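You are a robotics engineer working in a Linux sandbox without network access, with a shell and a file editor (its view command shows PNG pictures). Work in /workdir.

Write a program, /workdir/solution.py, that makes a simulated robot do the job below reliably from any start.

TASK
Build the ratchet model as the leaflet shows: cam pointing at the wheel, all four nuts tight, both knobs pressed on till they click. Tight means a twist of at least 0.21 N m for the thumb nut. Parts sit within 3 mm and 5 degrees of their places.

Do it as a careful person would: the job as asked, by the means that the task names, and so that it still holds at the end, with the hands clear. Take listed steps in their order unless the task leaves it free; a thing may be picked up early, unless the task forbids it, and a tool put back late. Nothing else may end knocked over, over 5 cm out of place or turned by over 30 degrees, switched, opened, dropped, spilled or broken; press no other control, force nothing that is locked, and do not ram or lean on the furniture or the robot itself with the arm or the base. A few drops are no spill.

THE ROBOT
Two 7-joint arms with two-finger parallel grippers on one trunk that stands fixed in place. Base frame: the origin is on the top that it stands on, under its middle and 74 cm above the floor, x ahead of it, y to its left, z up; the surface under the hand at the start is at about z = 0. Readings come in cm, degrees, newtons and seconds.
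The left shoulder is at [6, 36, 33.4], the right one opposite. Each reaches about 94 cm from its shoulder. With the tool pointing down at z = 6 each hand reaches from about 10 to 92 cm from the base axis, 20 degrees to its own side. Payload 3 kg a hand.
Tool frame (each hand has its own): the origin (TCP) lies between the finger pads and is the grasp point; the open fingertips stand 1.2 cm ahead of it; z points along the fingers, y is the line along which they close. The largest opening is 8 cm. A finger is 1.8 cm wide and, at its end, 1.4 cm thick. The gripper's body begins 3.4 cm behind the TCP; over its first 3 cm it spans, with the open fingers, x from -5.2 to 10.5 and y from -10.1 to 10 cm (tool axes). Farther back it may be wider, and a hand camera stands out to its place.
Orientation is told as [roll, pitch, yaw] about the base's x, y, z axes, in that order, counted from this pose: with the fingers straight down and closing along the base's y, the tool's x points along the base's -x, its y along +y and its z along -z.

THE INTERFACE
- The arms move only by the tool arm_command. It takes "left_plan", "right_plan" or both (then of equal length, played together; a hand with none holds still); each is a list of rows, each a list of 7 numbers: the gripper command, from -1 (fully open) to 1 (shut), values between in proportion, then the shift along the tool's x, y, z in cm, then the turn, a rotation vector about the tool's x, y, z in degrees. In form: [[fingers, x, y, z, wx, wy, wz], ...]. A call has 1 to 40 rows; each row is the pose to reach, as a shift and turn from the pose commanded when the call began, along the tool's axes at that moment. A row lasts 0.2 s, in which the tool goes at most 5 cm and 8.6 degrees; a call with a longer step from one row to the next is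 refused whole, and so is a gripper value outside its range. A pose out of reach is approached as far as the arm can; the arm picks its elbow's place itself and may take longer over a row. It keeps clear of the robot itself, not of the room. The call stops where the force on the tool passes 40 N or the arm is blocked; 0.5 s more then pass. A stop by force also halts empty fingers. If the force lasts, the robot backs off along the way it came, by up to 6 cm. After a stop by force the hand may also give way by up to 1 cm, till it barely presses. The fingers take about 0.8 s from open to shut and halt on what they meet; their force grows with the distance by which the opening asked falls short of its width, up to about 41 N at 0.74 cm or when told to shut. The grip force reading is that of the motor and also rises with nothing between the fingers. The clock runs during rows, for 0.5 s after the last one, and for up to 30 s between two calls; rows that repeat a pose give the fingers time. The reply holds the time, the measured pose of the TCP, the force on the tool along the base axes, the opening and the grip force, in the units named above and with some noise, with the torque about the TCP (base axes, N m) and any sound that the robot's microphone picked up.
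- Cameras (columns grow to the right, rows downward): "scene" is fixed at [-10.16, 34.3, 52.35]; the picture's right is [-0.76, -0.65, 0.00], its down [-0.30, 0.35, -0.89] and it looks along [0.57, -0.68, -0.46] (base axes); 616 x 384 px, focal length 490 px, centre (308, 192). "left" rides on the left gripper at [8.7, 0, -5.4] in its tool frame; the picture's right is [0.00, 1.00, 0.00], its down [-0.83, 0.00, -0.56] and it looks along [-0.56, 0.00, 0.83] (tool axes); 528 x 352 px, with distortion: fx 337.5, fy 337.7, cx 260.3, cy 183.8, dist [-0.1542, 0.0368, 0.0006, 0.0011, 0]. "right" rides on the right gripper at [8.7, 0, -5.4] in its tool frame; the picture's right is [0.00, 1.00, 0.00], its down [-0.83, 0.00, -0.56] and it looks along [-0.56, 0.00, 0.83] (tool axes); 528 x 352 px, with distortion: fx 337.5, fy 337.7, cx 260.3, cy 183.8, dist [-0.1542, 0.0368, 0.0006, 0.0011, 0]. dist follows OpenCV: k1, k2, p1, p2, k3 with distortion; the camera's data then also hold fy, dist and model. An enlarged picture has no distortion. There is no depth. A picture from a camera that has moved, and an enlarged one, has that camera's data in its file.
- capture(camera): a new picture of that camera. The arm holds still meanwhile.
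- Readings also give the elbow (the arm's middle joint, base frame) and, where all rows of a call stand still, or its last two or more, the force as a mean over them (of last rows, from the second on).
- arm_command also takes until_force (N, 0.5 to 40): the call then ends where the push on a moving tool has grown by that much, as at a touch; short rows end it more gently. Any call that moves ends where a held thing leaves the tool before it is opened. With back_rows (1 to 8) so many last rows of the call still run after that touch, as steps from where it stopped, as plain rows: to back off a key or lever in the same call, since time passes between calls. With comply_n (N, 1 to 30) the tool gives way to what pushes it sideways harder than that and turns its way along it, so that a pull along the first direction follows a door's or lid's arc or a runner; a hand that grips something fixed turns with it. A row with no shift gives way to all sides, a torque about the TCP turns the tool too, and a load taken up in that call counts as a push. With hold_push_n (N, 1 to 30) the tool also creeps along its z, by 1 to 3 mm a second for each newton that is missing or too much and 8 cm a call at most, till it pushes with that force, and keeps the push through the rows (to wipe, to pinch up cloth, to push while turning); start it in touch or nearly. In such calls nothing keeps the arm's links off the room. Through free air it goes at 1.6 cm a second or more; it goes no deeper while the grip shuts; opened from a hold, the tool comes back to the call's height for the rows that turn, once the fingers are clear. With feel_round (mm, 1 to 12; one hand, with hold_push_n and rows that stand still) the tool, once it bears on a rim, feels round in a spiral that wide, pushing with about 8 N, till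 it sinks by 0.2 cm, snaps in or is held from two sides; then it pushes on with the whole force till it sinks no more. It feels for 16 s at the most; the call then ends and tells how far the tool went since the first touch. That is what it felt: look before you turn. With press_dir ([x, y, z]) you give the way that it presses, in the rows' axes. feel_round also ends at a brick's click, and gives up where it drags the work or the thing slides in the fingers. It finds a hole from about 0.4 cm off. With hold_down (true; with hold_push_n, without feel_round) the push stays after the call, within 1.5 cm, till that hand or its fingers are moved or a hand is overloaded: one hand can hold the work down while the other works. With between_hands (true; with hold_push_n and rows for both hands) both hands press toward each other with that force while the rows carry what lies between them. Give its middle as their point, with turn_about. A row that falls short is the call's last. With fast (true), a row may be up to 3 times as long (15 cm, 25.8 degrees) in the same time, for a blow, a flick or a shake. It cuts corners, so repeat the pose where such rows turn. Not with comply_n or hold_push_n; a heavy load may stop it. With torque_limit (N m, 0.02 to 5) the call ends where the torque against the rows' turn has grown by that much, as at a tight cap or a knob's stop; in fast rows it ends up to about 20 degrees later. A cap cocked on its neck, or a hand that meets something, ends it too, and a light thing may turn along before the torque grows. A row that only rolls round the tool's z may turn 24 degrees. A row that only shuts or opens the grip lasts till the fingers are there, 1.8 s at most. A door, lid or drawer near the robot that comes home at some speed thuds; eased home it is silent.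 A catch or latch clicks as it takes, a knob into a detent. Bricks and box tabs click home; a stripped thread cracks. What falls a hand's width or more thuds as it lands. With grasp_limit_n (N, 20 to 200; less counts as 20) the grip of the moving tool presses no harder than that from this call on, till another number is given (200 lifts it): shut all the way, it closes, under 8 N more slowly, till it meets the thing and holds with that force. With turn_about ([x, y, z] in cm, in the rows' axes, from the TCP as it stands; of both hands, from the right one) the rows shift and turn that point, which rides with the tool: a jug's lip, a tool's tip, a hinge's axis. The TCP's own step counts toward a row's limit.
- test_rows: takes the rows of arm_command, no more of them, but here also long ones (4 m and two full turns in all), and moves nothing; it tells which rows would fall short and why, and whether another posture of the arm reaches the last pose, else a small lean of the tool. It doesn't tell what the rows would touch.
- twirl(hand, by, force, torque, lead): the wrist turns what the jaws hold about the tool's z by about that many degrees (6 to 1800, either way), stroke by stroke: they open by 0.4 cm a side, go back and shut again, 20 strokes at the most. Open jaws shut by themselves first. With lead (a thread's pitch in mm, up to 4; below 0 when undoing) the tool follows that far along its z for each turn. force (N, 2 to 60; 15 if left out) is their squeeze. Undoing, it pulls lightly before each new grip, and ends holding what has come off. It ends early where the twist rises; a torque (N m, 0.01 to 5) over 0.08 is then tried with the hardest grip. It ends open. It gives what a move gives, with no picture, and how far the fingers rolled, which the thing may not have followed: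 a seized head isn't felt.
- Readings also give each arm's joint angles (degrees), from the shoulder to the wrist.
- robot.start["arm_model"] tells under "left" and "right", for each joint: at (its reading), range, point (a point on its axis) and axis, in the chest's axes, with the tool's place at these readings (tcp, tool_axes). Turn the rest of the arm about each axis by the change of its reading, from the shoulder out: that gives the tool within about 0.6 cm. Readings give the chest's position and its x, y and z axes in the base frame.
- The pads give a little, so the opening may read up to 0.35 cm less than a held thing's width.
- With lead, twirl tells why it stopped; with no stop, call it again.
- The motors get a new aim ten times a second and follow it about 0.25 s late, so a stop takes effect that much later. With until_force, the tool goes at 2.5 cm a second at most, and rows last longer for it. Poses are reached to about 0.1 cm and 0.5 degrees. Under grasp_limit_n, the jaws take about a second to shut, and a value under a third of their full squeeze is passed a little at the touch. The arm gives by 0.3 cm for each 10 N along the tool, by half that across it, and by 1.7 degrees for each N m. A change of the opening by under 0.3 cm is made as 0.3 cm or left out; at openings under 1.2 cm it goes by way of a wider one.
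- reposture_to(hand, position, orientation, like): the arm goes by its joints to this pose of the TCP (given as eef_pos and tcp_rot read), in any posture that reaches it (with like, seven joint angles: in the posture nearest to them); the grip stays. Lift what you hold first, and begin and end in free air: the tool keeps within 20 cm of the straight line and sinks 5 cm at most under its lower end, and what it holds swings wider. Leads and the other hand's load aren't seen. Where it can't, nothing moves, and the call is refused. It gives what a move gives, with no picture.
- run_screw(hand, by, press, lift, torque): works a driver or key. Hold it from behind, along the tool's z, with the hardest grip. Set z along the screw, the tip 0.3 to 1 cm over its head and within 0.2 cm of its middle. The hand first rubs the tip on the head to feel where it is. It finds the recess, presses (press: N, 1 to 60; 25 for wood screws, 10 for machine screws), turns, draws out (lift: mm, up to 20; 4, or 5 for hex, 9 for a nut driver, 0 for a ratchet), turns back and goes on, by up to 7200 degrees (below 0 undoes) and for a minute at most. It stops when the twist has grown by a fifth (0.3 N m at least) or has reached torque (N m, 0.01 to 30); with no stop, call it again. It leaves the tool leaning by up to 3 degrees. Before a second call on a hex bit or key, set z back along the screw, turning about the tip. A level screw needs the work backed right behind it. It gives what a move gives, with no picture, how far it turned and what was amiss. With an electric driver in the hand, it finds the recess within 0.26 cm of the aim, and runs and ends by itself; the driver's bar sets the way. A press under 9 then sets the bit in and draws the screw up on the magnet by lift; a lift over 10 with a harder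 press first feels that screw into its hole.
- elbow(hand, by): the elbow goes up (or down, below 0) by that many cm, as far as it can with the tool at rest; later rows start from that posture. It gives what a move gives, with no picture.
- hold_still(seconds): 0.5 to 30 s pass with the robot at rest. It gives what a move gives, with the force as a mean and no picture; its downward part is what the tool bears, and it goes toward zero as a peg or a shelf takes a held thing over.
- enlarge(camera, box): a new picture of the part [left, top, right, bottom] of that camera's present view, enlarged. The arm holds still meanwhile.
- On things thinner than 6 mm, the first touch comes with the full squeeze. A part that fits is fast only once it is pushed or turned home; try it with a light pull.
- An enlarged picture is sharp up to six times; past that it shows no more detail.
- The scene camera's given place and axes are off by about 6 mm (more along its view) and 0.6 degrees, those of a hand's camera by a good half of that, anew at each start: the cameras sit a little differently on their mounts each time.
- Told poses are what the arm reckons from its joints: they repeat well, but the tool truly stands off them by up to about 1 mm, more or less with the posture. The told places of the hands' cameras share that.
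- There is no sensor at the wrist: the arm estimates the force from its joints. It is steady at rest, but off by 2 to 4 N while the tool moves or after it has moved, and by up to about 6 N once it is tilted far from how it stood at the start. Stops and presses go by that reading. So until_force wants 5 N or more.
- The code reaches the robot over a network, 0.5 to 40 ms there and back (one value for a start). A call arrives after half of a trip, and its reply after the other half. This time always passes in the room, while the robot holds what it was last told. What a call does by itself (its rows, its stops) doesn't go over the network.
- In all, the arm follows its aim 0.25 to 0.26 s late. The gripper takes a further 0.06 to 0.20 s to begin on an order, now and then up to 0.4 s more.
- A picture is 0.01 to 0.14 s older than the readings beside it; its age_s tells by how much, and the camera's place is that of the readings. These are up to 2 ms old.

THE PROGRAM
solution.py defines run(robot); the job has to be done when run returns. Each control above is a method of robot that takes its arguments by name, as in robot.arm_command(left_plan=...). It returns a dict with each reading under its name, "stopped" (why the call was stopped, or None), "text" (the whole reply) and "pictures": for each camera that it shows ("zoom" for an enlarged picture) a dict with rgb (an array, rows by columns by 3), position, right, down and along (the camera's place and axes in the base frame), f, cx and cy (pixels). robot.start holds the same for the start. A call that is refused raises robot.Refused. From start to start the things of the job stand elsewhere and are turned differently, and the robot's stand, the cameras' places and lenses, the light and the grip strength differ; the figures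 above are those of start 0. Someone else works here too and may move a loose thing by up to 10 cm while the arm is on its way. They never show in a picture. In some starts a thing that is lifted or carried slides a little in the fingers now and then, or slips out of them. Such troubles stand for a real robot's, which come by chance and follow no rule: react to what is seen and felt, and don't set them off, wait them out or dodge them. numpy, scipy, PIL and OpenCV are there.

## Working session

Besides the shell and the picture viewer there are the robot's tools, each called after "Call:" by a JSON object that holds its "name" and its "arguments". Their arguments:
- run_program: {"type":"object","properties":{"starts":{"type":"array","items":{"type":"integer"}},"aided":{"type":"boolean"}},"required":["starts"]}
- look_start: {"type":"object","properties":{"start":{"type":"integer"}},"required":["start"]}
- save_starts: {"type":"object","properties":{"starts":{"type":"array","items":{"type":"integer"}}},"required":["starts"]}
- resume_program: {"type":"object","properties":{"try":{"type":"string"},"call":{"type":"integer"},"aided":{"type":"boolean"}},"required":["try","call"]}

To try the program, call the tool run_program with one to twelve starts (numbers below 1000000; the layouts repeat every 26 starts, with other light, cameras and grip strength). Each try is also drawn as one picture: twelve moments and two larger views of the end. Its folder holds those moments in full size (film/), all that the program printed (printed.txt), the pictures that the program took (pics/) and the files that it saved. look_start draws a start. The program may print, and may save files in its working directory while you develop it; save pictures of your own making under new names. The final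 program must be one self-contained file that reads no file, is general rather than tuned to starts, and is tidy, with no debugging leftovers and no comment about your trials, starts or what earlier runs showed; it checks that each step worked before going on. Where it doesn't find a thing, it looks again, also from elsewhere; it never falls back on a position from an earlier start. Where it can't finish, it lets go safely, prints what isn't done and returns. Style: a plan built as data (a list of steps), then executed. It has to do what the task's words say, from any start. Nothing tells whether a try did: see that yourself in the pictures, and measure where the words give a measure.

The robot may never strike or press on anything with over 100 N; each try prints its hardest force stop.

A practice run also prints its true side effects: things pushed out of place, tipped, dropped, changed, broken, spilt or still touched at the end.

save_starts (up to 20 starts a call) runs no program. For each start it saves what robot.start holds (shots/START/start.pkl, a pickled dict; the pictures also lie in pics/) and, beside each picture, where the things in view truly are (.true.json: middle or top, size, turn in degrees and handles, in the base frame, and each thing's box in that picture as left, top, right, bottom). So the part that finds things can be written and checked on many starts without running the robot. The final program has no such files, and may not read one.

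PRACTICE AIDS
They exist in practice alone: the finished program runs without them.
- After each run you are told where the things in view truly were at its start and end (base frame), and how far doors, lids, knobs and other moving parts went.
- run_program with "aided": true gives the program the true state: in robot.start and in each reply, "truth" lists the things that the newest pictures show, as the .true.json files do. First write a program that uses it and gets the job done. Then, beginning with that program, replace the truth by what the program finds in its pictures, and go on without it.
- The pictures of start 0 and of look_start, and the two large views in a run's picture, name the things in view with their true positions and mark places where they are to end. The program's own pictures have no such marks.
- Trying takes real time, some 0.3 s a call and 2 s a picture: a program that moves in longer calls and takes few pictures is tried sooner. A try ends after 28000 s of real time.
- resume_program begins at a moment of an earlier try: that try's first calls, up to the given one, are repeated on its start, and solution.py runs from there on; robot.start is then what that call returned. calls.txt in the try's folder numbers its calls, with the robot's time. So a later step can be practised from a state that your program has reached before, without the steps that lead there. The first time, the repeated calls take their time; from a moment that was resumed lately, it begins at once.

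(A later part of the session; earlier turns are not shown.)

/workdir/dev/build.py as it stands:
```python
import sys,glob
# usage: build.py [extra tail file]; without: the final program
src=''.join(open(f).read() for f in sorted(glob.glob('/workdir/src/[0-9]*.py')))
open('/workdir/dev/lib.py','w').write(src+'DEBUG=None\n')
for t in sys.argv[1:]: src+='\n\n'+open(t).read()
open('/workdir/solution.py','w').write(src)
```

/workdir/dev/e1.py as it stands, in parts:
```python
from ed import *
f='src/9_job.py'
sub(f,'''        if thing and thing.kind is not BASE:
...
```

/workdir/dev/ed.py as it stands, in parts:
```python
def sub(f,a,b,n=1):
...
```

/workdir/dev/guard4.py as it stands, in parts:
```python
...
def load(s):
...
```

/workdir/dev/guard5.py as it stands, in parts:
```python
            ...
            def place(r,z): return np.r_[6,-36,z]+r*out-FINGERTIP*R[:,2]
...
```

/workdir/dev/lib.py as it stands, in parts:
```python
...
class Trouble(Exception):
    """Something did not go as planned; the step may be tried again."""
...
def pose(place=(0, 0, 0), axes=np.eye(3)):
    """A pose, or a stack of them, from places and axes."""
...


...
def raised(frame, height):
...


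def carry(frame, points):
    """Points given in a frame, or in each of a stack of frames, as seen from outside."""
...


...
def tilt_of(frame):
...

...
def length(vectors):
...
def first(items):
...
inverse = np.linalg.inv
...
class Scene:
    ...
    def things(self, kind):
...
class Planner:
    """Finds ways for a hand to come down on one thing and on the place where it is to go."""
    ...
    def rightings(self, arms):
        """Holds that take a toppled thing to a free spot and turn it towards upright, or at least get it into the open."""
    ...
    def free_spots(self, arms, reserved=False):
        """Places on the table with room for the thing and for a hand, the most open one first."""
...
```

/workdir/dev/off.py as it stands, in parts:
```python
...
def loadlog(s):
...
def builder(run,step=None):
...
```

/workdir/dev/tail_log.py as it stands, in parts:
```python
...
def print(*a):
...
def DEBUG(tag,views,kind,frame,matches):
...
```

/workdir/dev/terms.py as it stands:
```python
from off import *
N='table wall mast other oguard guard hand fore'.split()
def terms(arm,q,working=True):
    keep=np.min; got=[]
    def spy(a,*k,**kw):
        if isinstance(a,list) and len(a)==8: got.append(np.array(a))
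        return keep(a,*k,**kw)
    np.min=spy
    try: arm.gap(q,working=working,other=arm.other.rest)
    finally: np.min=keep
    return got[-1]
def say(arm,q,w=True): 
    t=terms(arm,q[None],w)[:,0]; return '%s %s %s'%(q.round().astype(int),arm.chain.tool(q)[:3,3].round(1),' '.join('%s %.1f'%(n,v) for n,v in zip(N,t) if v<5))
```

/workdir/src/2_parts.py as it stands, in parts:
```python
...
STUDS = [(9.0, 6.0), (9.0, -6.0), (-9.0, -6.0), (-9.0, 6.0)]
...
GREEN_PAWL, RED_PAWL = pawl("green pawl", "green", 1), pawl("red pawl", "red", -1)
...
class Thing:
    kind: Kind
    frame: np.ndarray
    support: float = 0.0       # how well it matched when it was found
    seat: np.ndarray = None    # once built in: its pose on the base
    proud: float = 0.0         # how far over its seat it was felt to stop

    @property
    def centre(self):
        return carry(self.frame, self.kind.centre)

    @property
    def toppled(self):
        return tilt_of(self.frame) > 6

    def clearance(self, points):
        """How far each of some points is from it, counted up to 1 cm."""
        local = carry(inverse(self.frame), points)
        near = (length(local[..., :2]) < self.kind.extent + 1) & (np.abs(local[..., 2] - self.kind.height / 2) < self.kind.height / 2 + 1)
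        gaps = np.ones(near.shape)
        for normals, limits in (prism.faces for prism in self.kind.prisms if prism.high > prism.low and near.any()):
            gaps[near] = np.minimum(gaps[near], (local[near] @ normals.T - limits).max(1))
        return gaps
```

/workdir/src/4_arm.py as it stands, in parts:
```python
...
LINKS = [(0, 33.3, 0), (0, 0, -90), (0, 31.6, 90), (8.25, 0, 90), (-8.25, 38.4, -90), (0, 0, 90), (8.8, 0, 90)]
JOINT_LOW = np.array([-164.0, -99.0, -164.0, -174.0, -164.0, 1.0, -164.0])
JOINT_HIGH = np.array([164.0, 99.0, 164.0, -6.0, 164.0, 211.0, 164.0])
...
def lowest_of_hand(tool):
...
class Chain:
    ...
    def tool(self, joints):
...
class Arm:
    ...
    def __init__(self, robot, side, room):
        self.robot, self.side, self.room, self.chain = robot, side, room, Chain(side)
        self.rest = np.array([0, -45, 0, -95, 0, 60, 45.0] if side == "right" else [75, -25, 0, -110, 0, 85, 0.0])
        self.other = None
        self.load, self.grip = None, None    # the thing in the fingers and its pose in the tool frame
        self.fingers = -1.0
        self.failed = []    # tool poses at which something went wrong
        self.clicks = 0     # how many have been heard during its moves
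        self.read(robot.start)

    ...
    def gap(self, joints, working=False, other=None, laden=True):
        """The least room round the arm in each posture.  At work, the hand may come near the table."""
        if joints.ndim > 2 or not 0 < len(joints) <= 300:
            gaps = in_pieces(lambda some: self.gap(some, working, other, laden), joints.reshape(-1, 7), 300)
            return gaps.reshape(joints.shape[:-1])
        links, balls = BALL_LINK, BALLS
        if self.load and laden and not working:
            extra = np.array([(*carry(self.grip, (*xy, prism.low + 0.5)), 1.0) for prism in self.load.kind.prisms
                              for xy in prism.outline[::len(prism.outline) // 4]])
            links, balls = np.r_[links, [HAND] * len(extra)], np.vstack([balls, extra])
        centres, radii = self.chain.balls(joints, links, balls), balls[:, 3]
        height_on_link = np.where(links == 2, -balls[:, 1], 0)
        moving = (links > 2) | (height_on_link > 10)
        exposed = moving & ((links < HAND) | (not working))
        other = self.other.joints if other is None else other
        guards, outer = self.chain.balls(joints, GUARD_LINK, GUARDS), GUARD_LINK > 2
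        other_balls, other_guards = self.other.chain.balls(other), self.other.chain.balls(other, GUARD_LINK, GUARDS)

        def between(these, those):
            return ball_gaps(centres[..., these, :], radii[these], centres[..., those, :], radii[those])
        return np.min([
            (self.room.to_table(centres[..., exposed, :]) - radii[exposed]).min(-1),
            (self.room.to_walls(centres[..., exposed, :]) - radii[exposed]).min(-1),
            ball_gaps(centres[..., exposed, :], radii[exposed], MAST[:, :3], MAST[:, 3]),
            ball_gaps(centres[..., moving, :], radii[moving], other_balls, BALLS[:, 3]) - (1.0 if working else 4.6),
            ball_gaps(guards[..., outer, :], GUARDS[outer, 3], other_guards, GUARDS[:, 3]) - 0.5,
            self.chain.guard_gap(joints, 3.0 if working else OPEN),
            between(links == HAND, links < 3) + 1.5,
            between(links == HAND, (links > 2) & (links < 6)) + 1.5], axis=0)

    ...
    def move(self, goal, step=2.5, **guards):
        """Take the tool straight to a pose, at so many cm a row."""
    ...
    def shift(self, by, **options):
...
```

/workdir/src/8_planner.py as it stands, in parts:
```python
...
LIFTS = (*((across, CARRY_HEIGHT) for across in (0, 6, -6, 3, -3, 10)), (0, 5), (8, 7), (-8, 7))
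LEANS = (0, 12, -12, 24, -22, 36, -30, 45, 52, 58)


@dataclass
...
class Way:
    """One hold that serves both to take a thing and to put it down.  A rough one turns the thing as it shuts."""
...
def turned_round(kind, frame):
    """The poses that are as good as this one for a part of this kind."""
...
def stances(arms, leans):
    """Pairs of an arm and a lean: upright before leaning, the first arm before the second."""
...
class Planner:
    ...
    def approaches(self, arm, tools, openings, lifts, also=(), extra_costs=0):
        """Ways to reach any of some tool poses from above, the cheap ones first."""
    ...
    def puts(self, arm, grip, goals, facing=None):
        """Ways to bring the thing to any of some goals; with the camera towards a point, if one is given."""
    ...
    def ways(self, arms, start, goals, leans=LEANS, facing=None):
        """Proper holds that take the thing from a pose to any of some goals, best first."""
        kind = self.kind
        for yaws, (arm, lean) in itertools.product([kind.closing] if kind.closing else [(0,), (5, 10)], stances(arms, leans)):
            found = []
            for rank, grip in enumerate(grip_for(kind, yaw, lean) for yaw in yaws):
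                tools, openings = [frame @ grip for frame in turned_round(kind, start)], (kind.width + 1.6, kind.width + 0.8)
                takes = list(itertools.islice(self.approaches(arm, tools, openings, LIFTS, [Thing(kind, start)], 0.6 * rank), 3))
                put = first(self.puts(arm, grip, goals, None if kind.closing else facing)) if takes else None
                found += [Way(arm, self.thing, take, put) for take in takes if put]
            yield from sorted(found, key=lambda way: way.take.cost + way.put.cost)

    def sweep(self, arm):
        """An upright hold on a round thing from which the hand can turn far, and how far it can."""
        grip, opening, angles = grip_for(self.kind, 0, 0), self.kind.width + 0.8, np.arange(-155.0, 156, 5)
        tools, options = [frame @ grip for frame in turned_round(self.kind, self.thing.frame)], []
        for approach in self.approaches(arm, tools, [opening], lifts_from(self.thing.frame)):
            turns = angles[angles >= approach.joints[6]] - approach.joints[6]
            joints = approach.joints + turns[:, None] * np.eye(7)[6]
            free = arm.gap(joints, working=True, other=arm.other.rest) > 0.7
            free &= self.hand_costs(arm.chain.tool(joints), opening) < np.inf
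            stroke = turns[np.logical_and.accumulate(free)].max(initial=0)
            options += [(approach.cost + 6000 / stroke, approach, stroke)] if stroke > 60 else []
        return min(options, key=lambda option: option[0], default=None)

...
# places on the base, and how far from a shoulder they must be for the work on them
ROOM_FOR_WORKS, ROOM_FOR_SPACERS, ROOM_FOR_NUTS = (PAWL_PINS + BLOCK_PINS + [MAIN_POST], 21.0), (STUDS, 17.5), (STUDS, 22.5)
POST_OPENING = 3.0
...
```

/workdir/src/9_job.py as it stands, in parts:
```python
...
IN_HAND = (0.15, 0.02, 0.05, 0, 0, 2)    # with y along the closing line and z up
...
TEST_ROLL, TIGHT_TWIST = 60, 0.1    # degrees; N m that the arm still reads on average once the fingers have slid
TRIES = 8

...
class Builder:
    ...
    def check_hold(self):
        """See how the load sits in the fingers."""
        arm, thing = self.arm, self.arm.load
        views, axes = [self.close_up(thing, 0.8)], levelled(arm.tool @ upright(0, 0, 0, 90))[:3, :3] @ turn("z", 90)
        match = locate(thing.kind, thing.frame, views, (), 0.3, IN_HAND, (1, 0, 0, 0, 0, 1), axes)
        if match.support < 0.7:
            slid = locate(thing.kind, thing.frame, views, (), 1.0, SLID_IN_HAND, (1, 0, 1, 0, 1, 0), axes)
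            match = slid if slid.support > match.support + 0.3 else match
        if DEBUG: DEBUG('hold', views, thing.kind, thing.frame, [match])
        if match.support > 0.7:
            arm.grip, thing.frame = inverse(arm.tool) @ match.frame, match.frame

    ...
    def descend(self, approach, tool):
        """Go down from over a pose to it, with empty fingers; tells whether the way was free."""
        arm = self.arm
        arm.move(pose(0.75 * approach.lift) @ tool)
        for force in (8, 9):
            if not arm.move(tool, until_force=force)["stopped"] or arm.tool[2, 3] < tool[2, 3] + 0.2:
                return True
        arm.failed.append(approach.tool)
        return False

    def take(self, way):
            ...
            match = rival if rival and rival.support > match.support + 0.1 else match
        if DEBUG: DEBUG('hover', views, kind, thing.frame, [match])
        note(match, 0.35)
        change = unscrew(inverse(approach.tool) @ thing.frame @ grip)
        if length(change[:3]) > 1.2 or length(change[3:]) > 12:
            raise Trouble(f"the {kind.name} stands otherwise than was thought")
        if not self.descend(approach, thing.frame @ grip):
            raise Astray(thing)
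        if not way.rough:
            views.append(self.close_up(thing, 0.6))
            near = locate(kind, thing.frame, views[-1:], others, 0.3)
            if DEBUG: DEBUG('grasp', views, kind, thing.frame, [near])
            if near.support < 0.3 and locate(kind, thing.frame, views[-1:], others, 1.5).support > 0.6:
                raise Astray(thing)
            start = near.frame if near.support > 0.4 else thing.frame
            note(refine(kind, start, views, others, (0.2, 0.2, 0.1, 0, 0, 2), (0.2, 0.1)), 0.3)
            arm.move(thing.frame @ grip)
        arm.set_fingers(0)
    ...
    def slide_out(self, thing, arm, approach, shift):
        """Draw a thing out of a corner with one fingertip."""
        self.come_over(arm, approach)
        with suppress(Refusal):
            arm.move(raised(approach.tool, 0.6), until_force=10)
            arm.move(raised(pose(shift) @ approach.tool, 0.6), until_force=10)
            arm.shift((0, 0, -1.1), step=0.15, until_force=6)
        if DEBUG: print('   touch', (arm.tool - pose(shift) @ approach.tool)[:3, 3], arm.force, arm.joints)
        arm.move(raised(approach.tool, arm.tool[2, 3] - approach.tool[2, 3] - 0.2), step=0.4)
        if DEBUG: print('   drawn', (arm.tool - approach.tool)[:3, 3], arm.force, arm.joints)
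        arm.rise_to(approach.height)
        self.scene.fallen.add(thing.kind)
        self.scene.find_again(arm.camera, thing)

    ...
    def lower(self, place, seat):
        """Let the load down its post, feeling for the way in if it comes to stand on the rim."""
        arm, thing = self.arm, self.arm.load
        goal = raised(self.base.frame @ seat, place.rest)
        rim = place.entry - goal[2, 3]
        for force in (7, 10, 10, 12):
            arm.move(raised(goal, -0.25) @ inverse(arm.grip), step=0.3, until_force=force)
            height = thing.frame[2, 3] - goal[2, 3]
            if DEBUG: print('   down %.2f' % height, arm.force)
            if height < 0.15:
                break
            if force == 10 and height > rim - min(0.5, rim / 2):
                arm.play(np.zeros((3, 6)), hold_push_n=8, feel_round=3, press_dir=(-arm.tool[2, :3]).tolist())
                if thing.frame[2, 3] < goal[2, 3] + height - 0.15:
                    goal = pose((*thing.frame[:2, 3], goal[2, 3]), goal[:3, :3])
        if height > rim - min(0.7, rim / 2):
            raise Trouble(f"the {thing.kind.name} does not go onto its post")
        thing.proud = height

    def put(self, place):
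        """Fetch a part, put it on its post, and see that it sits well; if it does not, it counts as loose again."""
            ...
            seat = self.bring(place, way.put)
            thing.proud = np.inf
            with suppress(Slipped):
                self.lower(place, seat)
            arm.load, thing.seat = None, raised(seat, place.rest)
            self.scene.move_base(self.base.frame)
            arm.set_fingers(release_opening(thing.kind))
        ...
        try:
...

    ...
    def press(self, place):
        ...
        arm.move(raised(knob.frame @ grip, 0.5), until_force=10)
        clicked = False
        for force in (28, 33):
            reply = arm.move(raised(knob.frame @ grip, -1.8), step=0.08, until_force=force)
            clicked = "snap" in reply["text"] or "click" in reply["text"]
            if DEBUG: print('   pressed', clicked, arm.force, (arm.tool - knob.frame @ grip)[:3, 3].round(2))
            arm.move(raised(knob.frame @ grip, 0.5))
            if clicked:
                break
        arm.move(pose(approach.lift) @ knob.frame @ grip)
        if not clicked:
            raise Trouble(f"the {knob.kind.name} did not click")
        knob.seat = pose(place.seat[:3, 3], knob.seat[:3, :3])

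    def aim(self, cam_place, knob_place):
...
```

```bash
cd /workdir; grep -n "" runs/063_start8/dbg.txt | cut -c1-170 | awk '/step 4 /,/step 6 /' | head -120
```

```text
58: 148 == step 4 put the green pawl on its pin
59: 148   take green pawl right lean 0 lift [ 0.   0.  10.5] cost 21/16 
60: 152    54 hover green pawl [  17.36   -1.65   -0.01 -165.21] d [-0.09  0.01 -0.01 -0.32] 0.98/1.00 T [19.6, -1.1, 1.1] -166.0 t0
61: 158    55 grasp green pawl [  17.37   -1.63   -0.06 -167.4 ] d [ 0.01  0.02 -0.05 -2.19] 0.94/0.70 T [19.6, -1.1, 1.1] -166.0 t0
62: 161    width 1.9 40.7
63: 162    STOP stopped in row 4 (right hand): the held thing left the tool; the commanded pose is now the measured one
64: 162    STOP stopped in row 4 (right hand): the held thing left the tool; the commanded pose is now the measured one
65: 162 put the green pawl on its pin: the green pawl slipped out of the fingers
66: 182    56 inspect green pawl [  16.83   -3.46    1.05 -148.86] d [  -2.53   -0.17   -0.95 -148.86] 0.90/1.00 T [19.3, -3.2, 0.8] -149.0 t90
67: 182   take green pawl right lean 0 lift [ 0.   0.  10.5] cost 22/21 ROUGH
68: 217    57 hover green pawl [  16.79   -3.5     1.   -149.06] d [-0.05 -0.04 -0.04 -0.2 ] 0.88/0.93 T [19.3, -3.2, 0.8] -149.0 t90
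69: 224    width 2.12 41.1
70: 226    REF [  64.   -5.    4. -164.    1.  159.   84.] -> [   6.    9.   62. -152.  162.  205.  -49.] [ 17.6 -13.5  11.9] guard 10.8>5.7 w 2.12
71: 229    REF [  51.    1.   17. -158.   80.  182.   20.] -> [   6.    9.   62. -152.  162.  205.  -49.] [ 17.6 -13.5  11.9] guard 12.7>5.7 w 2.12
72: 264    58 inspect green pawl [ 15.14 -14.44   0.96 177.23] d [ -2.3   -0.92  -1.04 177.23] 0.87/1.00 T [17.3, -13.4, 0.8] 177.0 t90
73: 264   take green pawl right lean -25 lift [ 0.   0.  10.5] cost 55/31 ROUGH
74: 286    59 hover green pawl [ 15.12 -14.48   0.96 177.77] d [-0.02 -0.04 -0.    0.54] 0.90/1.00 T [17.3, -13.4, 0.8] 177.0 t90
75: 294    width 6.2 40.2
76: 295    REF [  64.  -10.    4. -166.  -10.  131. -147.] -> [  55.    9.   23. -148.  -22.  102.   38.] [ 17.1 -12.7  12.6] guard 9.9>11.6 w 6.2
77: 330    60 inspect green pawl [ 19.24 -12.73   2.19  16.42] d [ 2.16  0.63  0.19 16.42] 0.92/1.00 T [17.1, -13.3, 1.1] 17.0 t180
78: 330   take green pawl right lean -27 lift [ 0.   0.  10.5] cost 49/50 ROUGH
79: 355    61 hover green pawl [ 19.17 -12.65   2.18  16.71] d [-0.07  0.08 -0.01  0.3 ] 0.80/1.00 T [17.1, -13.3, 1.1] 17.0 t180
80: 363    width 6.31 41.2
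81: 365    REF [  62.  -11.   11. -166.  -17.  131. -155.] -> [  73.    2.    2. -152.  -26.  103.   32.] [ 20.1 -14.7  14.4] guard 7.9>10.7 w 6.31
82: 405    62 inspect green pawl [  14.81  -13.44    1.02 -165.32] d [  -2.43    0.55   -0.98 -165.32] 0.88/1.00 T [17.2, -13.9, 0.8] -165.0 t90
83: 405   take green pawl right lean -19 lift [ 0.   0.  10.5] cost 125/42 ROUGH
84: 428    63 hover green pawl [  14.77  -13.44    0.99 -165.51] d [-0.04  0.   -0.03 -0.18] 0.89/1.00 T [17.2, -13.9, 0.8] -165.0 t90
85: 435    width 6.2 40.2
86: 436    STOP stopped in row 3 (right hand): the held thing left the tool; the commanded pose is now the measured one
87: 436    STOP stopped in row 3 (right hand): the held thing left the tool; the commanded pose is now the measured one
88: 436 put the green pawl on its pin: the green pawl slipped out of the fingers
89: 462    64 inspect green pawl [  15.67  -13.27    1.02 -166.01] d [  -2.44    0.4    -0.98 -166.01] 0.90/1.00 T [18.0, -13.8, 0.8] -166.0 t90
90: 462   take green pawl right lean -14 lift [ 0.   0.  10.5] cost 99/41 ROUGH
91: 485    65 hover green pawl [  15.62  -13.25    0.99 -166.22] d [-0.04  0.02 -0.02 -0.21] 0.89/1.00 T [18.0, -13.8, 0.8] -166.0 t90
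92: 493    width 6.04 40.3
93: 494    STOP stopped in row 2 (right hand): the held thing left the tool; the commanded pose is now the measured one
94: 494    STOP stopped in row 2 (right hand): the held thing left the tool; the commanded pose is now the measured one
95: 494 put the green pawl on its pin: the green pawl slipped out of the fingers
96: 519    66 inspect green pawl [  16.5   -12.93    1.01 -164.93] d [  -2.45    0.61   -0.99 -164.93] 0.88/1.00 T [18.9, -13.4, 0.8] -165.0 t90
97: 519   take green pawl right lean -15 lift [ 0.   0.  10.5] cost 96/44 ROUGH
98: 542    67 hover green pawl [  16.51  -12.9     0.99 -165.1 ] d [ 0.01  0.03 -0.02 -0.17] 0.91/1.00 T [18.9, -13.4, 0.8] -165.0 t90
99: 549    width 6.02 39.6
100: 550    STOP stopped in row 2 (right hand): the held thing left the tool; the commanded pose is now the measured one
101: 550    STOP stopped in row 2 (right hand): the held thing left the tool; the commanded pose is now the measured one
102: 550 put the green pawl on its pin: the green pawl slipped out of the fingers
103: 574    68 inspect green pawl [  18.21  -12.44    1.04 -164.34] d [  -2.45    0.54   -0.96 -164.34] 0.89/1.00 T [20.6, -12.9, 0.8] -164.0 t90
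104: 574   take green pawl right lean 1 lift [ 0.   0.  10.5] cost 33/22 ROUGH
105: 611    69 hover green pawl [  18.25  -12.41    1.02 -164.33] d [ 0.04  0.03 -0.01  0.01] 0.86/0.95 T [20.6, -12.9, 0.8] -164.0 t90
106: 619    width 2.18 40.9
107: 654    70 inspect green pawl [  16.9   -12.84    1.   -157.98] d [  -2.6     0.45   -1.   -157.98] 0.88/1.00 T [19.3, -13.0, 0.8] -158.0 t90
108: 654   take green pawl right lean -18 lift [ 0.   0.  10.5] cost 89/46 ROUGH
109: 676    71 hover green pawl [  16.88  -12.84    0.97 -157.98] d [-0.02  0.   -0.03 -0.  ] 0.90/1.00 T [19.3, -13.0, 0.8] -158.0 t90
110: 684    width 6.14 40.1
111: 685    REF [ -12.    2.   42. -162. -129.  201.   94.] -> [  52.  -11.   19. -163.  -76.  135.   45.] [26.2 -6.  16.6] guard 4.5>5.1 w 5.95
112: 690    STOP stopped (right hand): the held thing left the tool; the commanded pose is now the measured one
113: 690    SOUND : thud
114: 690    STOP stopped (right hand): the held thing left the tool; the commanded pose is now the measured one
115: 690    SOUND : thud
116: 690 put the green pawl on its pin: the green pawl slipped out of the fingers
117: 710    72 inspect green pawl [ 31.73 -11.67   1.6   44.41] d [ 1.5   1.64 -0.4  44.41] 0.93/1.00 T [30.2, -13.1, 2.7] 43.0 t0
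118: 710   take green pawl right lean 3 lift [ 0.   0.  10.5] cost 45/19 ROUGH
119: 746    73 hover green pawl [ 31.72 -11.67   1.59  44.39] d [-0.01 -0.01 -0.01 -0.02] 0.89/1.00 T [30.2, -13.1, 2.7] 43.0 t0
120: 753    width 1.5 41.4
121: 758    REF [  57.   -2.   -9. -159.  -79.  179.   -4.] -> [ 102.    5.  -49. -153. -162.  204.  -59.] [ 17.8 -13.9  12. ] guard 8.3>5.0 w 1.5
122: 758    REF [  57.   -2.   -9. -159.  -79.  179.   -4.] -> [  87.    2.  -36. -156. -121.  191.  -31.] [18.3 -4.  12.8] guard 8.3>5.2 w 1.5
123: 797    74 inspect green pawl [ 19.01 -14.97  -0.06 -37.86] d [  1.75  -1.41  -2.06 -37.86] 0.94/1.00 T [17.3, -13.6, 1.1] -39.0 t0
124: 797   take green pawl right lean 0 lift [ 4.74 -3.68 10.5 ] cost 38/37 
125: 818    75 hover green pawl [ 18.97 -14.88  -0.   -38.  ] d [-0.04  0.09 -0.   -0.14] 0.99/0.41 T [17.3, -13.6, 1.1] -39.0 t0
126: 823    76 grasp green pawl [ 18.93 -14.94  -0.03 -37.88] d [-0.03 -0.07 -0.03  0.12] 0.94/1.00 T [17.3, -13.6, 1.1] -39.0 t0
127: 826    width 1.9 40.9
128: 833    REF [  41.   -2.   28. -154.   72.  206.   59.] -> [ 109.   16.  -61. -141.   51.  155.  113.] [42.3 -0.2 15.9] guard 12.2>12.7 w 1.9
129: 833    REF [  41.   -2.   28. -154.   72.  206.   59.] -> [  82.    8.  -23. -147.   62.  181.   85.] [38.7  1.4 16.4] guard 12.2>17.1 w 1.9
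130: 840    77 hold green pawl [ 36.07 -14.36  10.41 -86.5 ] d [-0.    0.01  0.01  0.16] 0.91/0.84 T [36.0, -12.2, 11.5] -87.0 t0
131: 840    78 base base [ 32.9   -9.81   0.02 -86.41] d [0.05 0.   0.   0.04] 1.00/0.48 T [32.9, -9.8, 3.7] -86.0 t0
132: 844    79 hold green pawl [ 36.23 -14.43   4.43 -86.71] d [-0.01  0.   -0.   -0.2 ] 0.89/0.84 T [36.2, -12.3, 5.6] -87.0 t0
133: 844    80 base base [ 32.89  -9.83  -0.02 -86.39] d [-0.01 -0.03 -0.04  0.02] 0.96/0.55 T [32.9, -9.8, 3.7] -86.0 t0
134: 848    down -0.01 [0.4 0.1 0.2]
135: 852    81 base base [ 32.92  -9.8    0.02 -86.41] d [ 0.03  0.03  0.03 -0.02] 1.00/0.57 T [32.9, -9.8, 3.7] -86.0 t0
136: 852    82 placed green pawl [ 36.2  -14.38   1.64 -85.57] d [-0.01  0.02  0.02  0.84] 0.91/0.92 T [36.1, -12.2, 2.7] -87.0 t0
137: 852    placed [-0.02 -0.01  0.02  0.84]
138: 853 == step 5 put the red pawl on its pin
139: 853   take red pawl right lean 0 lift [0. 0. 5.] cost 93/31 
140: 862    83 hover red pawl [ 29.04 -34.59   0.    87.48] d [-0.06  0.09  0.   -0.37] 0.99/1.00 T [29.0, -36.9, 1.1] 89.0 t0
141: 865    84 grasp red pawl [ 29.01 -34.53  -0.01  88.35] d [-0.03  0.07 -0.01  0.88] 0.90/0.70 T [29.0, -36.9, 1.1] 89.0 t0
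142: 869    width 1.9 40.7
143: 870    REF [ -18.   13.   30. -156.  154.  195.   -6.] -> [  18.    1.    7. -163.   73.  177.   -4.] [ 41.3 -27.4  10.8] guard 2.2>12.0 w 1.9
144: 877    85 hold red pawl [ 30.25 -14.7   10.46 -86.72] d [-0.02  0.11 -0.01 -0.51] 1.00/0.45 T [30.1, -12.6, 11.7] -86.0 t0
145: 877    86 base base [ 32.86  -9.86  -0.02 -86.45] d [-0.06 -0.06 -0.04 -0.04] 1.00/0.73 T [32.9, -9.8, 3.7] -86.0 t0
146: 880    87 hold red pawl [ 30.14 -14.75   4.43 -86.16] d [-0.    0.02 -0.01  0.06] 1.00/0.45 T [30.0, -12.6, 5.7] -85.0 t0
147: 880    88 base base [ 32.87  -9.86  -0.06 -86.45] d [ 0.    0.   -0.04 -0.  ] 0.96/0.78 T [32.9, -9.8, 3.7] -86.0 t0
148: 884    down -0.06 [ 2.4 -0.9 -0.5]
149: 888    89 base base [ 32.86  -9.86  -0.04 -86.4 ] d [-0.01  0.    0.02  0.05] 1.00/0.81 T [32.9, -9.8, 3.7] -86.0 t0
150: 888    90 placed red pawl [ 30.15 -14.84   1.54 -86.74] d [-0.02 -0.01 -0.02 -0.33] 0.96/1.00 T [30.0, -12.6, 2.7] -86.0 t0
151: 888    placed [ 0.01 -0.02 -0.02 -0.33]
152: 890 == step 6 put the cam between the pawls, pointing at the wheel
```

```bash
cd /workdir/dev; export OMP_NUM_THREADS=1 OPENBLAS_NUM_THREADS=1; python3 build.py tail_log.py; cat > _a.py <<'E'
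from terms import *
B=builder('063_start8',4); D=loadlog('/workdir/runs/063_start8')
for i in (56,58,60,62,64,66,70):
    l=D['log'][i]; f=l['matches'][0][1]
    th=B.scene.things(GREEN_PAWL)[0]; th.frame=f
    P=Planner(B.room,th); t=time.time()
    if i==56: print([s.round(1) for s in P.free_spots(B.arms)])
    for w in itertools.islice(P.rightings(B.arms),2):
        tl=w.take.tool; loc=carry(inverse(tl),carry(f,[(0.98,0,1.09),(-5.38,.15,1.09)]))
        print(i,'tilt %.0f'%tilt_of(f),'up',f[:3,2].round(1),'side',f[2,1].round(1),w.arm.side,'lean %.0f>%.0f'%tuple((180-tilt_of(t))*np.sign(t[2,0]) for t in (tl,w.put.tool)),'cost %.0f/%.0f'%(w.take.cost,w.put.cost),loc.round(1).tolist(),'put',w.put.tool[:3,3].round(1),'%.0fs'%(time.time()-t))
        print('     ',say(w.arm,w.take.joints))
E
python3 _a.py
```

```text
[array([ 17.2, -13.5,   0. ]), array([20.5,  9.5,  0. ]), array([ 43.8, -34.5,   0. ]), array([57. , 19.8,  0. ]), array([14.2, 14.5,  0. ]), array([ 24.8, -46.2,   0. ])]
56 tilt 90 up [ 0.5 -0.9  0. ] side -1.0 right lean -0>-0 cost 28/29 [[0.8, 0.2, 0.4], [-5.5, -0.3, 1.0]] put [ 17.4 -13.5   1.4] 46s
      [  71   18    0 -164    2  182   78] [17.4 -4.6  1.5] 
56 tilt 90 up [ 0.5 -0.9  0. ] side -1.0 right lean -2>-2 cost 29/28 [[3.2, -0.0, 0.3], [-3.1, 0.2, 1.2]] put [ 17.3 -13.5   1.5] 46s
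      [  73   19   -4 -162    1  183   84] [19.3 -3.3  1.5] 
58 tilt 90 up [0. 1. 0.] side 1.0 right lean -25>55 cost 63/45 [[-0.1, -3.2, 0.8], [0.0, 3.2, 1.1]] put [ 17.1 -12.6   1.8] 2s
      [  66   14   -1 -163  -19  152 -138] [ 17.4 -13.    1.7] mast 4.2
58 tilt 90 up [0. 1. 0.] side 1.0 right lean -30>54 cost 63/40 [[-0.2, -3.2, 0.9], [-0.1, 3.2, 1.2]] put [ 17.1 -12.6   1.9] 2s
      [  67   16    0 -159  -18  145 -138] [ 17.4 -12.8   1.7] mast 3.3
60 tilt 180 up [ 0.  0. -1.] side 0.0 right lean -29>53 cost 53/50 [[0.2, 3.2, 0.6], [0.0, -3.2, 0.7]] put [ 17.2 -13.2   1.6] 3s
      [  64   15    4 -162  -36  148 -138] [ 17.1 -13.2   1.7] mast 4.5
60 tilt 180 up [ 0.  0. -1.] side 0.0 right lean -31>51 cost 54/45 [[0.2, 3.2, 0.6], [0.1, -3.2, 0.7]] put [ 17.2 -13.2   1.7] 3s
      [  65   16    4 -160  -35  145 -138] [ 17.1 -13.2   1.7] mast 4.0
62 tilt 90 up [ 0.3 -1.  -0. ] side -1.0 right lean -13>67 cost 117/45 [[-1.0, 3.2, 0.8], [-0.8, -3.2, 1.4]] put [ 17.1 -12.9   3.2] 1s
      [ -24   35   46 -164 -133  165   90] [ 17.5 -15.1   1.6] table 4.7 wall 1.5 guard 2.3
62 tilt 90 up [ 0.3 -1.  -0. ] side -1.0 right lean -19>58 cost 133/48 [[-0.1, 3.2, 0.7], [0.1, -3.2, 1.3]] put [ 17.1 -12.8   2.2] 1s
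      [ 128   22  -52 -168  129  148 -108] [ 17.3 -14.3   1.7] table 4.3 guard 4.0
64 tilt 90 up [ 0.2 -1.   0. ] side -1.0 right lean -22>57 cost 122/48 [[-0.2, 3.2, 0.7], [0.0, -3.2, 1.3]] put [ 17.  -12.7   2. ] 1s
      [ -21   36   45 -159 -158  172  117] [ 18.2 -14.2   1.7] table 3.7 wall 2.7 guard 4.4
64 tilt 90 up [ 0.2 -1.   0. ] side -1.0 right lean -23>55 cost 123/45 [[-0.2, 3.3, 0.8], [0.0, -3.0, 1.4]] put [ 17.1 -12.7   1.9] 1s
      [ -25   39   46 -159 -156  171  111] [ 18.3 -14.2   1.7] table 3.5 wall 0.5 guard 4.2
66 tilt 90 up [ 0.3 -1.   0. ] side -1.0 right lean -9>68 cost 90/45 [[-1.2, 3.2, 0.7], [-1.1, -3.2, 1.3]] put [ 17.1 -12.9   3.3] 1s
      [  14   24   23 -155 -148  179  123] [ 19.2 -14.7   1.6] 
66 tilt 90 up [ 0.3 -1.   0. ] side -1.0 right lean -22>55 cost 111/46 [[-0.2, 3.2, 0.9], [0.0, -3.2, 1.5]] put [ 17.  -12.6   2. ] 1s
      [ -23   37   44 -158 -153  173  108] [ 19.  -13.9   1.8] table 3.8 wall 1.6 guard 4.9
70 tilt 90 up [ 0.4 -0.9 -0. ] side -1.0 right lean -16>62 cost 86/51 [[-1.0, 3.2, 0.9], [-0.8, -3.2, 1.5]] put [ 17.2 -12.8   2.6] 1s
      [  -7   31   35 -156 -145  178  102] [ 19.8 -14.1   1.6] table 4.8
70 tilt 90 up [ 0.4 -0.9 -0. ] side -1.0 right lean -22>56 cost 100/51 [[-0.1, 3.2, 0.8], [0.2, -3.2, 1.4]] put [ 17.1 -12.5   1.9] 2s
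      [ -20   38   42 -156 -148  176   96] [ 19.5 -13.4   1.8] table 4.3 wall 2.1
```

```bash
cd /workdir; grep -H "SHORT" runs/0{59,60,61,62,63}_*/dbg.txt | sed 's/runs.//; s/.dbg.txt//; s/right hand out.*//; s/  */ /g' | cut -c1-200 | head -40; python3 -c "
import pickle;s=pickle.load(open('shots/0/start.pkl','rb'));print([j['range'] for j in s['arm_model']['right']['joints']] if 'joints' in s['arm_model']['right'] else s['arm_model']['right'])"; grep -h "refused\|fell short" runs/0{61,63}_*/dbg.txt | cut -c1-160
```

```text
063_start12: 468 SHORT [ 33. -14. -28. -172. 156. 189. 55.] -> [ 33. -13. -28. -172. 156. 188. 55.] [ 25.22 -36.25 10.64] rows [ 1. -1.4 -0. 6.1 0.1 -0.2 0.1] guard 3.5 
063_start14:1102 SHORT [ 32. 23. -34. -168. 136. 179. -2.] -> [ 32. 24. -33. -167. 136. 178. -1.] [ 19.18 -48.67 3.07] rows [-1. 0.2 0.1 1.1 -0. 0. 0. ] guard 0.3 
063_start14:1340 SHORT [-147. -23. 148. -160. 147. 184. -13.] -> [-134. -24. 136. -168. 143. 175. -9.] [ 20.25 -48.5 3.83] rows [-1. -1.8 -6.7 0.8 0.2 -0.1 -0.1] guard 0.4 
063_start14:1459 SHORT [ 37. 20. -30. -166. 119. 181. 22.] -> [ 30. 19. -39. -167. 150. 178. -24.] [ 20.04 -48.57 3.88] rows [-1. -2.2 -6.6 0.7 -0.2 -0.2 -0.4] guard 0.5 
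063_start20: 328 SHORT [ 70. 10. 32. -164. 156. 201. 53.] -> [ 71. 11. 31. -164. 154. 200. 54.] [ 7.24 -21.38 7.82] rows [ 0.2 0.8 -0. 3.7 0.1 0.1 0.3] guard 0.9 
063_start20: 330 SHORT [ 71. 11. 31. -164. 154. 200. 54.] -> [ 58. 4. 41. -164. 165. 206. 40.] [ 7.24 -21.36 10.65] rows [ 0.2 -1. -0. -4.6 0. -0. 0. ] guard 1.6 
{'at': [-93.33, -44.29, 4.25, 160.38, 3.32, 63.85, -91.73], 'range': [[-164.0, 164.0], [-99.0, 99.0], [-164.0, 164.0], [6.0, 174.0], [-164.0, 164.0], [-33.0, 179.0], [-209.0, 119.0]], 'point': [[6.0, -36.0, 0.0], [6.0, -36.0, 0.0], [7.28, -13.97, 22.62], [7.55, -19.89, 28.37], [6.87, -57.99, 18.85], [6.87, -57.99, 18.85], [6.61, -66.79, 8.15]], 'axis': [[0.0, 0.0, 1.0], [0.9983, -0.058, 0.0], [0.0405, 0.6971, 0.7159], [0.9986, -0.0049, -0.0518], [-0.0272, -0.8973, -0.4405], [0.9995, -0.0304, 0.0002], [0.0002, -0.0003, -1.0]], 'slides': [False, False, False, False, False, False, False], 'tcp': [6.61, -66.79, -1.85], 'tool_axes': [[-1.0, 0.0002, -0.0002], [0.0002, 1.0, -0.0003], [0.0002, -0.0003, -1.0]]}
 143 put the bush on the main post: the right hand fell short
 254 put the bush on the main post: reposture_to was refused: it found no way there; nothing moved
 277 put the bush on the main post: reposture_to was refused: it found no way there; nothing moved
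 297 put the bush on the main post: reposture_to was refused: it found no way there; nothing moved
 319 put the bush on the main post: reposture_to was refused: it found no way there; nothing moved
 471 put the spacer on stud 3: the right hand fell short
 583 put the spacer on stud 3: reposture_to was refused: it found no way there; nothing moved
 718 put the spacer on stud 3: reposture_to was refused: it found no way there; nothing moved
 732 put the spacer on stud 3: reposture_to was refused: it found no way there; nothing moved
 748 put the spacer on stud 3: reposture_to was refused: it found no way there; nothing moved
 743 put the spacer on stud 3: the right hand fell short
 468 put the spacer on stud 2: the right hand fell short
 328 put the wheel on the bush: the right hand fell short
 347 put the wheel on the bush: reposture_to was refused: it found no way there; nothing moved
```

```bash
cd /workdir; grep -h "" runs/063_start12/dbg.txt | awk '$1>=440 && $1<=530' | cut -c1-170 | grep -v REF | head -30; echo; grep -h "" runs/063_start20/dbg.txt | awk '$1>=270 && $1<=400' | cut -c1-170 | head -30; grep -n "out of reach" -r runs/063_start12/calls.txt | head -3; grep -n "out of reach" -r runs/063_start20/calls.txt | head
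```

```text
 441    115 grasp spacer [ 27.54 -49.14   0.03  -7.99] d [0.01 0.03 0.03 1.33] 0.93/0.89 T [27.5, -49.2, 1.9] 4.0 t0
 445    width 1.73 34.7
 463    116 hold spacer [ 24.99 -36.22  10.52 -41.34] d [ 0.   -0.   -0.01 -0.14] 0.97/0.65 T [24.9, -36.2, 12.4] -28.0 t1
 463    117 base base [  32.68  -28.61    0.01 -101.6 ] d [-0.01 -0.01  0.   -0.02] 1.00/0.47 T [32.7, -28.6, 3.7] -102.0 t0
 465    118 hold spacer [ 24.97 -36.22   8.01 -41.71] d [0.   0.   0.   0.05] 0.98/0.65 T [24.9, -36.3, 9.9] -29.0 t0
 465    119 base base [  32.68  -28.58    0.04 -101.62] d [-0.    0.03  0.03 -0.02] 1.00/0.47 T [32.7, -28.6, 3.7] -102.0 t0
 468    SHORT [  33.  -14.  -28. -172.  156.  189.   55.] -> [  33.  -13.  -28. -172.  156.  188.   55.] [ 25.22 -36.25  10.64] rows [ 1.  -1.4 -0.   6.1  0.1 -0.2  0.1] 
 468 put the spacer on stud 2: the right hand fell short
 504    120 findbase base [  32.64  -28.6     0.09 -101.54] d [-0.05 -0.02  0.05  0.07] 0.99/0.33 T [32.7, -28.6, 3.7] -102.0 t0
 508    122 identify spacer [ 27.41 -49.22   0.   -31.64] d [ -0.05  -0.04   0.   -31.64] 0.90/0.62 T [27.5, -49.2, 1.9] 4.0 t0
 508   take spacer right lean 24 lift [ 0.   0.  10.5] cost 13/91 
 516    123 hover spacer [ 27.46 -49.18   0.   -31.53] d [0.04 0.04 0.   0.1 ] 0.96/1.00 T [27.5, -49.2, 1.9] 4.0 t0
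 521    124 grasp spacer [ 27.44 -49.17   0.02 -31.13] d [-0.02  0.01  0.02  0.5 ] 0.91/1.00 T [27.5, -49.2, 1.9] 4.0 t0
 525    width 1.73 35.0
 530    125 hold spacer [ 24.94 -36.18  10.56 -11.78] d [-0.04  0.01  0.04 -0.11] 0.97/0.65 T [25.0, -36.3, 12.4] 24.0 t0
 530    126 base base [  32.61  -28.57    0.04 -101.59] d [-0.02  0.03 -0.05 -0.05] 1.00/0.43 T [32.7, -28.6, 3.7] -102.0 t0

 272    drawn [-5.6  6.  -8.9] 0.71 [ 9.6 -9.6  0.5]
 280    91 findbase base [ 34.67 -54.67   0.06  96.33] d [ 0.37  0.26  0.06 -1.55] 1.00/0.34 T [34.6, -54.7, 3.7] 96.0 t0
 280    base turned -2.0 more than thought
 283 == step 2 put the bush on the main post
 283   take bush right lean 0 lift [ 0.   0.  10.5] cost 19/32 
 289    92 hover bush [ 37.62 -34.07  -0.   -12.29] d [-0.12 -0.11 -0.   -7.53] 0.97/1.00 T [37.8, -34.0, 0.5] -38.0 t0
 294    93 grasp bush [ 37.61 -34.06  -0.01  -8.04] d [-0.01  0.   -0.01 -3.28] 0.91/1.00 T [37.8, -34.0, 0.5] -38.0 t0
 297    width 2.53 24.9
 304    94 hold bush [ 35.17 -58.47  10.47  96.66] d [-0.02 -0.01  0.01  0.01] 0.86/0.73 T [35.2, -58.5, 11.0] 63.0 t0
 304    95 base base [ 34.56 -54.69  -0.03  96.4 ] d [-0.11 -0.02 -0.09  0.07] 1.00/0.74 T [34.6, -54.7, 3.7] 96.0 t0
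 307    96 hold bush [ 35.01 -58.44   4.99  96.63] d [-0.   -0.01  0.01 -0.03] 0.89/0.73 T [35.1, -58.5, 5.5] 63.0 t0
 307    97 base base [ 34.57 -54.69  -0.05  96.4 ] d [ 0.01 -0.   -0.02  0.  ] 0.94/0.83 T [34.6, -54.7, 3.7] 96.0 t0
 312    down 0.01 [-1.9 -0.1  0.6]
 316    98 base base [ 34.55 -54.69   0.    96.4 ] d [-0.02  0.    0.05 -0.01] 1.00/0.96 T [34.6, -54.7, 3.7] 96.0 t0
 316    99 placed bush [ 35.   -58.46   1.6   96.94] d [ 0.02  0.01 -0.    0.31] 1.00/0.63 T [35.1, -58.5, 2.1] 63.0 t0
 316    placed [ 0.01 -0.02 -0.    0.31]
 317 == step 3 put the wheel on the bush
 317   take wheel right lean -12 lift [0. 0. 5.] cost 118/11 
 327    100 hover wheel [  7.2  -21.41  -0.02   2.6 ] d [-0.01 -0.14 -0.02  4.7 ] 0.79/1.00 T [7.2, -21.3, 2.5] -145.0 t0
 328    SHORT [  70.   10.   32. -164.  156.  201.   53.] -> [  71.   11.   31. -164.  154.  200.   54.] [  7.24 -21.38   7.82] rows [ 0.2  0.8 -0.   3.7  0.1  0.1  0.3] 
 328 put the wheel on the bush: the right hand fell short
 330    SHORT [  71.   11.   31. -164.  154.  200.   54.] -> [  58.    4.   41. -164.  165.  206.   40.] [  7.24 -21.36  10.65] rows [ 0.2 -1.  -0.  -4.6  0.  -0.   0. ] 
 338    101 findbase base [ 34.56 -54.65   0.06  96.4 ] d [0.01 0.04 0.06 0.01] 1.00/0.34 T [34.6, -54.7, 3.7] 96.0 t0
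 338   take wheel right lean -12 lift [0. 0. 5.] cost 137/16 
 345    REF [  36.   -0.   34. -157.  150.  192.   54.] -> [  45.   10.   53. -164.  158.  204.   60.] [  7.2 -21.4   9.3] guard 9.7>0.7 w 7.99
 346    REF [  43.    5.   41. -160.  154.  198.   59.] -> [  45.   10.   53. -164.  158.  204.   60.] [  7.2 -21.4   9.3] guard 6.4>0.7 w 7.99
 347    REF [  46.    7.   45. -162.  157.  201.   58.] -> [  45.   10.   53. -164.  158.  204.   60.] [  7.2 -21.4   9.3] guard 3.2>0.7 w 7.99
 347 put the wheel on the bush: reposture_to was refused: it found no way there; nothing moved
 356    102 findbase base [ 34.6  -54.67   0.08  96.44] d [ 0.04 -0.02  0.02  0.04] 1.00/0.32 T [34.6, -54.7, 3.7] 96.0 t0
 356   take wheel right lean 45 lift [ 0.   0.  10.5] cost 55/17 
```

```bash
cd /workdir/dev; cat > _e.py <<'E'
from ed import *
# 1 clicks
sub('src/2_parts.py','''    proud: float = 0.0         # how far over its seat it was felt to stop
''','''    proud: float = 0.0         # how far over its seat it was felt to stop
    clicked: bool = False      # whether it was heard to snap on
''')
sub('src/4_arm.py','''        self.clicks = 0     # how many have been heard during its moves
''','''        self.clicks = 0     # how many it has heard
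''')
sub('src/9_job.py','''            thing.proud = np.inf
            with suppress(Slipped):
                self.lower(place, seat)
            arm.load, thing.seat = None, raised(seat, place.rest)
''','''            thing.proud, clicks = np.inf, arm.clicks
            with suppress(Slipped):
                self.lower(place, seat)
            arm.load, thing.seat, thing.clicked = None, raised(seat, place.rest), arm.clicks > clicks
''')
between('src/9_job.py','''        clicked = False
''','''        knob.seat = pose(place.seat''','''        for force in (28, 33):
            clicks = arm.clicks
            arm.move(raised(knob.frame @ grip, -1.8), step=0.08, until_force=force)
            knob.clicked |= arm.clicks > clicks
            if DEBUG: print('   pressed', knob.clicked, arm.force, (arm.tool - knob.frame @ grip)[:3, 3].round(2))
            arm.move(raised(knob.frame @ grip, 0.5))
            if knob.clicked:
                break
        arm.move(pose(approach.lift) @ knob.frame @ grip)
        if not knob.clicked:
            raise Trouble(f"the {knob.kind.name} did not click")
''')
# 2 clearance
between('src/2_parts.py','''        """How far each of some points is from it''','''        return gaps''','''        """How far each of some points is from it, counted up to 1 cm.  What lies under a standing part counts as in it."""
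        local, floor = carry(inverse(self.frame), points), -1 if self.toppled else -np.inf
        near = (length(local[..., :2]) < self.kind.extent + 1) & (local[..., 2] > floor) & (local[..., 2] < self.kind.height + 1)
        gaps, faces = np.ones(near.shape), slice(None if self.toppled else -1)
        for normals, limits in (prism.faces for prism in self.kind.prisms if prism.high > prism.low and near.any()):
            gaps[near] = np.minimum(gaps[near], (local[near] @ normals[faces].T - limits[faces]).max(1))
''')
# 3 lower
sub('src/9_job.py','''        rim = place.entry - goal[2, 3]
''','''        on_rim = max(place.entry - goal[2, 3] - 0.7, (place.entry - goal[2, 3]) / 2)
''')
sub('src/9_job.py','height > rim - min(0.5, rim / 2)','height > on_rim')
sub('src/9_job.py','height > rim - min(0.7, rim / 2)','height > on_rim')
# 4
sub('src/9_job.py','0.3, IN_HAND, (1, 0, 0, 0, 0, 1), axes)','0.3, IN_HAND, (1, 0, 0, 0, 0, 0), axes)')
# 5 rough holds go down to the table
sub('src/9_job.py','''        if not way.rough:
            views.append(''','''        if way.rough and lowest_of_hand(arm.tool) < 0.3:
            arm.shift((0, 0, 0.03 - lowest_of_hand(arm.tool)), step=0.1, until_force=6)
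        if not way.rough:
            views.append(''')
sub('src/9_job.py','TRIES = 8','TRIES = 12')
# 6 slide
between('src/9_job.py','''        arm.move(raised(approach.tool, arm.tool[2, 3] - approach.tool[2, 3] - 0.2), step=0.4)''','''        if DEBUG: print('   drawn', (arm.tool - approach''','''        arm.shift((0, 0, -0.2))
        arm.shift(-shift, step=0.4, hold_push_n=8)
''')
# 7 joint limit, cramped ways last
sub('src/4_arm.py','-164.0, -174.0, -164.0','-164.0, -172.5, -164.0')
sub('src/8_planner.py','(STUDS, 17.5)','(STUDS, 19.5)')
between('src/8_planner.py','''        kind = self.kind
        for yaws, (arm, lean)''','''    def sweep(''','''        kind, openings = self.kind, (self.kind.width + 1.6, self.kind.width + 0.8)
        for yaws in [kind.closing] if kind.closing else [(0,), (5, 10)]:
            found = []
            for arm, lean in stances(arms, leans):
                for rank, grip in enumerate(grip_for(kind, yaw, lean) for yaw in yaws):
                    tools = [frame @ grip for frame in turned_round(kind, start)]
                    takes = list(itertools.islice(self.approaches(arm, tools, openings, LIFTS, [Thing(kind, start)], 0.6 * rank), 3))
                    put = first(self.puts(arm, grip, goals, None if kind.closing else facing)) if takes else None
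                    found += [Way(arm, self.thing, take, put) for take in takes if put]
                found.sort(key=lambda way: way.take.cost + way.put.cost)
                while found and found[0].take.cost + found[0].put.cost < CRAMPED:
                    yield found.pop(0)
            yield from found

''')
sub('src/8_planner.py','''LEANS = (0, 12, -12, 24, -22, 36, -30, 45, 52, 58)
''','''LEANS = (0, 12, -12, 24, -22, 36, -30, 45, 52, 58)
CRAMPED = 115    # a way that costs more is taken only if no lean gives a cheaper one
''')
sub('src/9_job.py','''        arm.failed.append(approach.tool)
        return False
''','''        if DEBUG: print('   blocked', (arm.tool - tool)[:3, 3], arm.force, 'lowest %.2f' % lowest_of_hand(arm.tool))
        arm.failed.append(approach.tool)
        return False
''')
E
python3 _e.py; grep -n "clearance" ../src/*.py | cut -c1-190; python3 build.py tail_log.py; export OMP_NUM_THREADS=1 OPENBLAS_NUM_THREADS=1; time timeout 570 python3 study.py
```

```text
../src/2_parts.py:171:    def clearance(self, points):
../src/7_scene.py:272:        taken = any(other.clearance(thing.centre) < 0.1 for other in self.room.things if other.kind is not BASE)
../src/8_planner.py:90:                gaps[close] = np.minimum(gaps[close], thing.clearance(points[close]).min(1))
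../src/8_planner.py:128:        return all(thing.clearance(points).min() > 0.4 for thing in self.others)
0 (99s 135M) bus:r52/ gre:r0/ spr:r0/ >spr~ spa:r0/ H2 >thu >yel~
1 (43s 130M) >yel >pur H10 spr:r0/ spa:r-22/ H4 !sweep[103, 99]
2 (88s 144M) >pur pur:r0/ >bus >thu H11 H7 spa:r-30/ spa:r52/ >spa~ H8 thu:r0/
3 (94s 143M) >gre~ gre:r6~/ >red~ red:r54~ red:r0_ >spr~ spr:r54~/ H9 spa:l0 thu:r0/
4 (32s 146M) gre:r0/ cam:r0_ H3
5 (76s 154M) H4 bus:r-30/ red:r0/ spr:l0 >spr~ >spa H7 spa:l0/ spa:r0/ thu:l0/
6 (64s 152M) H4 gre:r0/ >spr spr:r52 spr:l0 spa:r36 >yel H3
7 (48s 163M) bus:l0/ spa:r0_ thu:l0
8 (48s 159M) bus:r0/ red:r0_ cam:r0/ spr:l0/ spr:r36 spa:r-12/ >thu
9 (52s 163M) H9 spr:r45 spa:r-30/ spa:r-22/
10 (70s 161M) gre:r12/ red:l-12/ >spr~ spr:r55~/ >spr H10 H4 >thu thu:r-12/
11 (87s 163M) >spr spr:r45 bus:r52 whe:r0/ >gre~ gre:r-13~_ cam:r0/ >spr~ spa:l0/ spa:r-12_ spa:r0_ thu:r0/ >thu thu:r-30
12 (48s 161M) H4 red:r36 >yel H5
13 (50s 166M) spr:r-30/ spr:r0/ >pur >spa H10
14 (107s 165M) gre:l12/ >red~ red:r-31~/ red:r0/ cam:r0/ spr:r-30 SLIDE >spr~ spr:r5~_ spr:r12/ spa:r0/ spa:r0/
real	9m30.017s
user	0m0.443s
sys	0m0.100s
```

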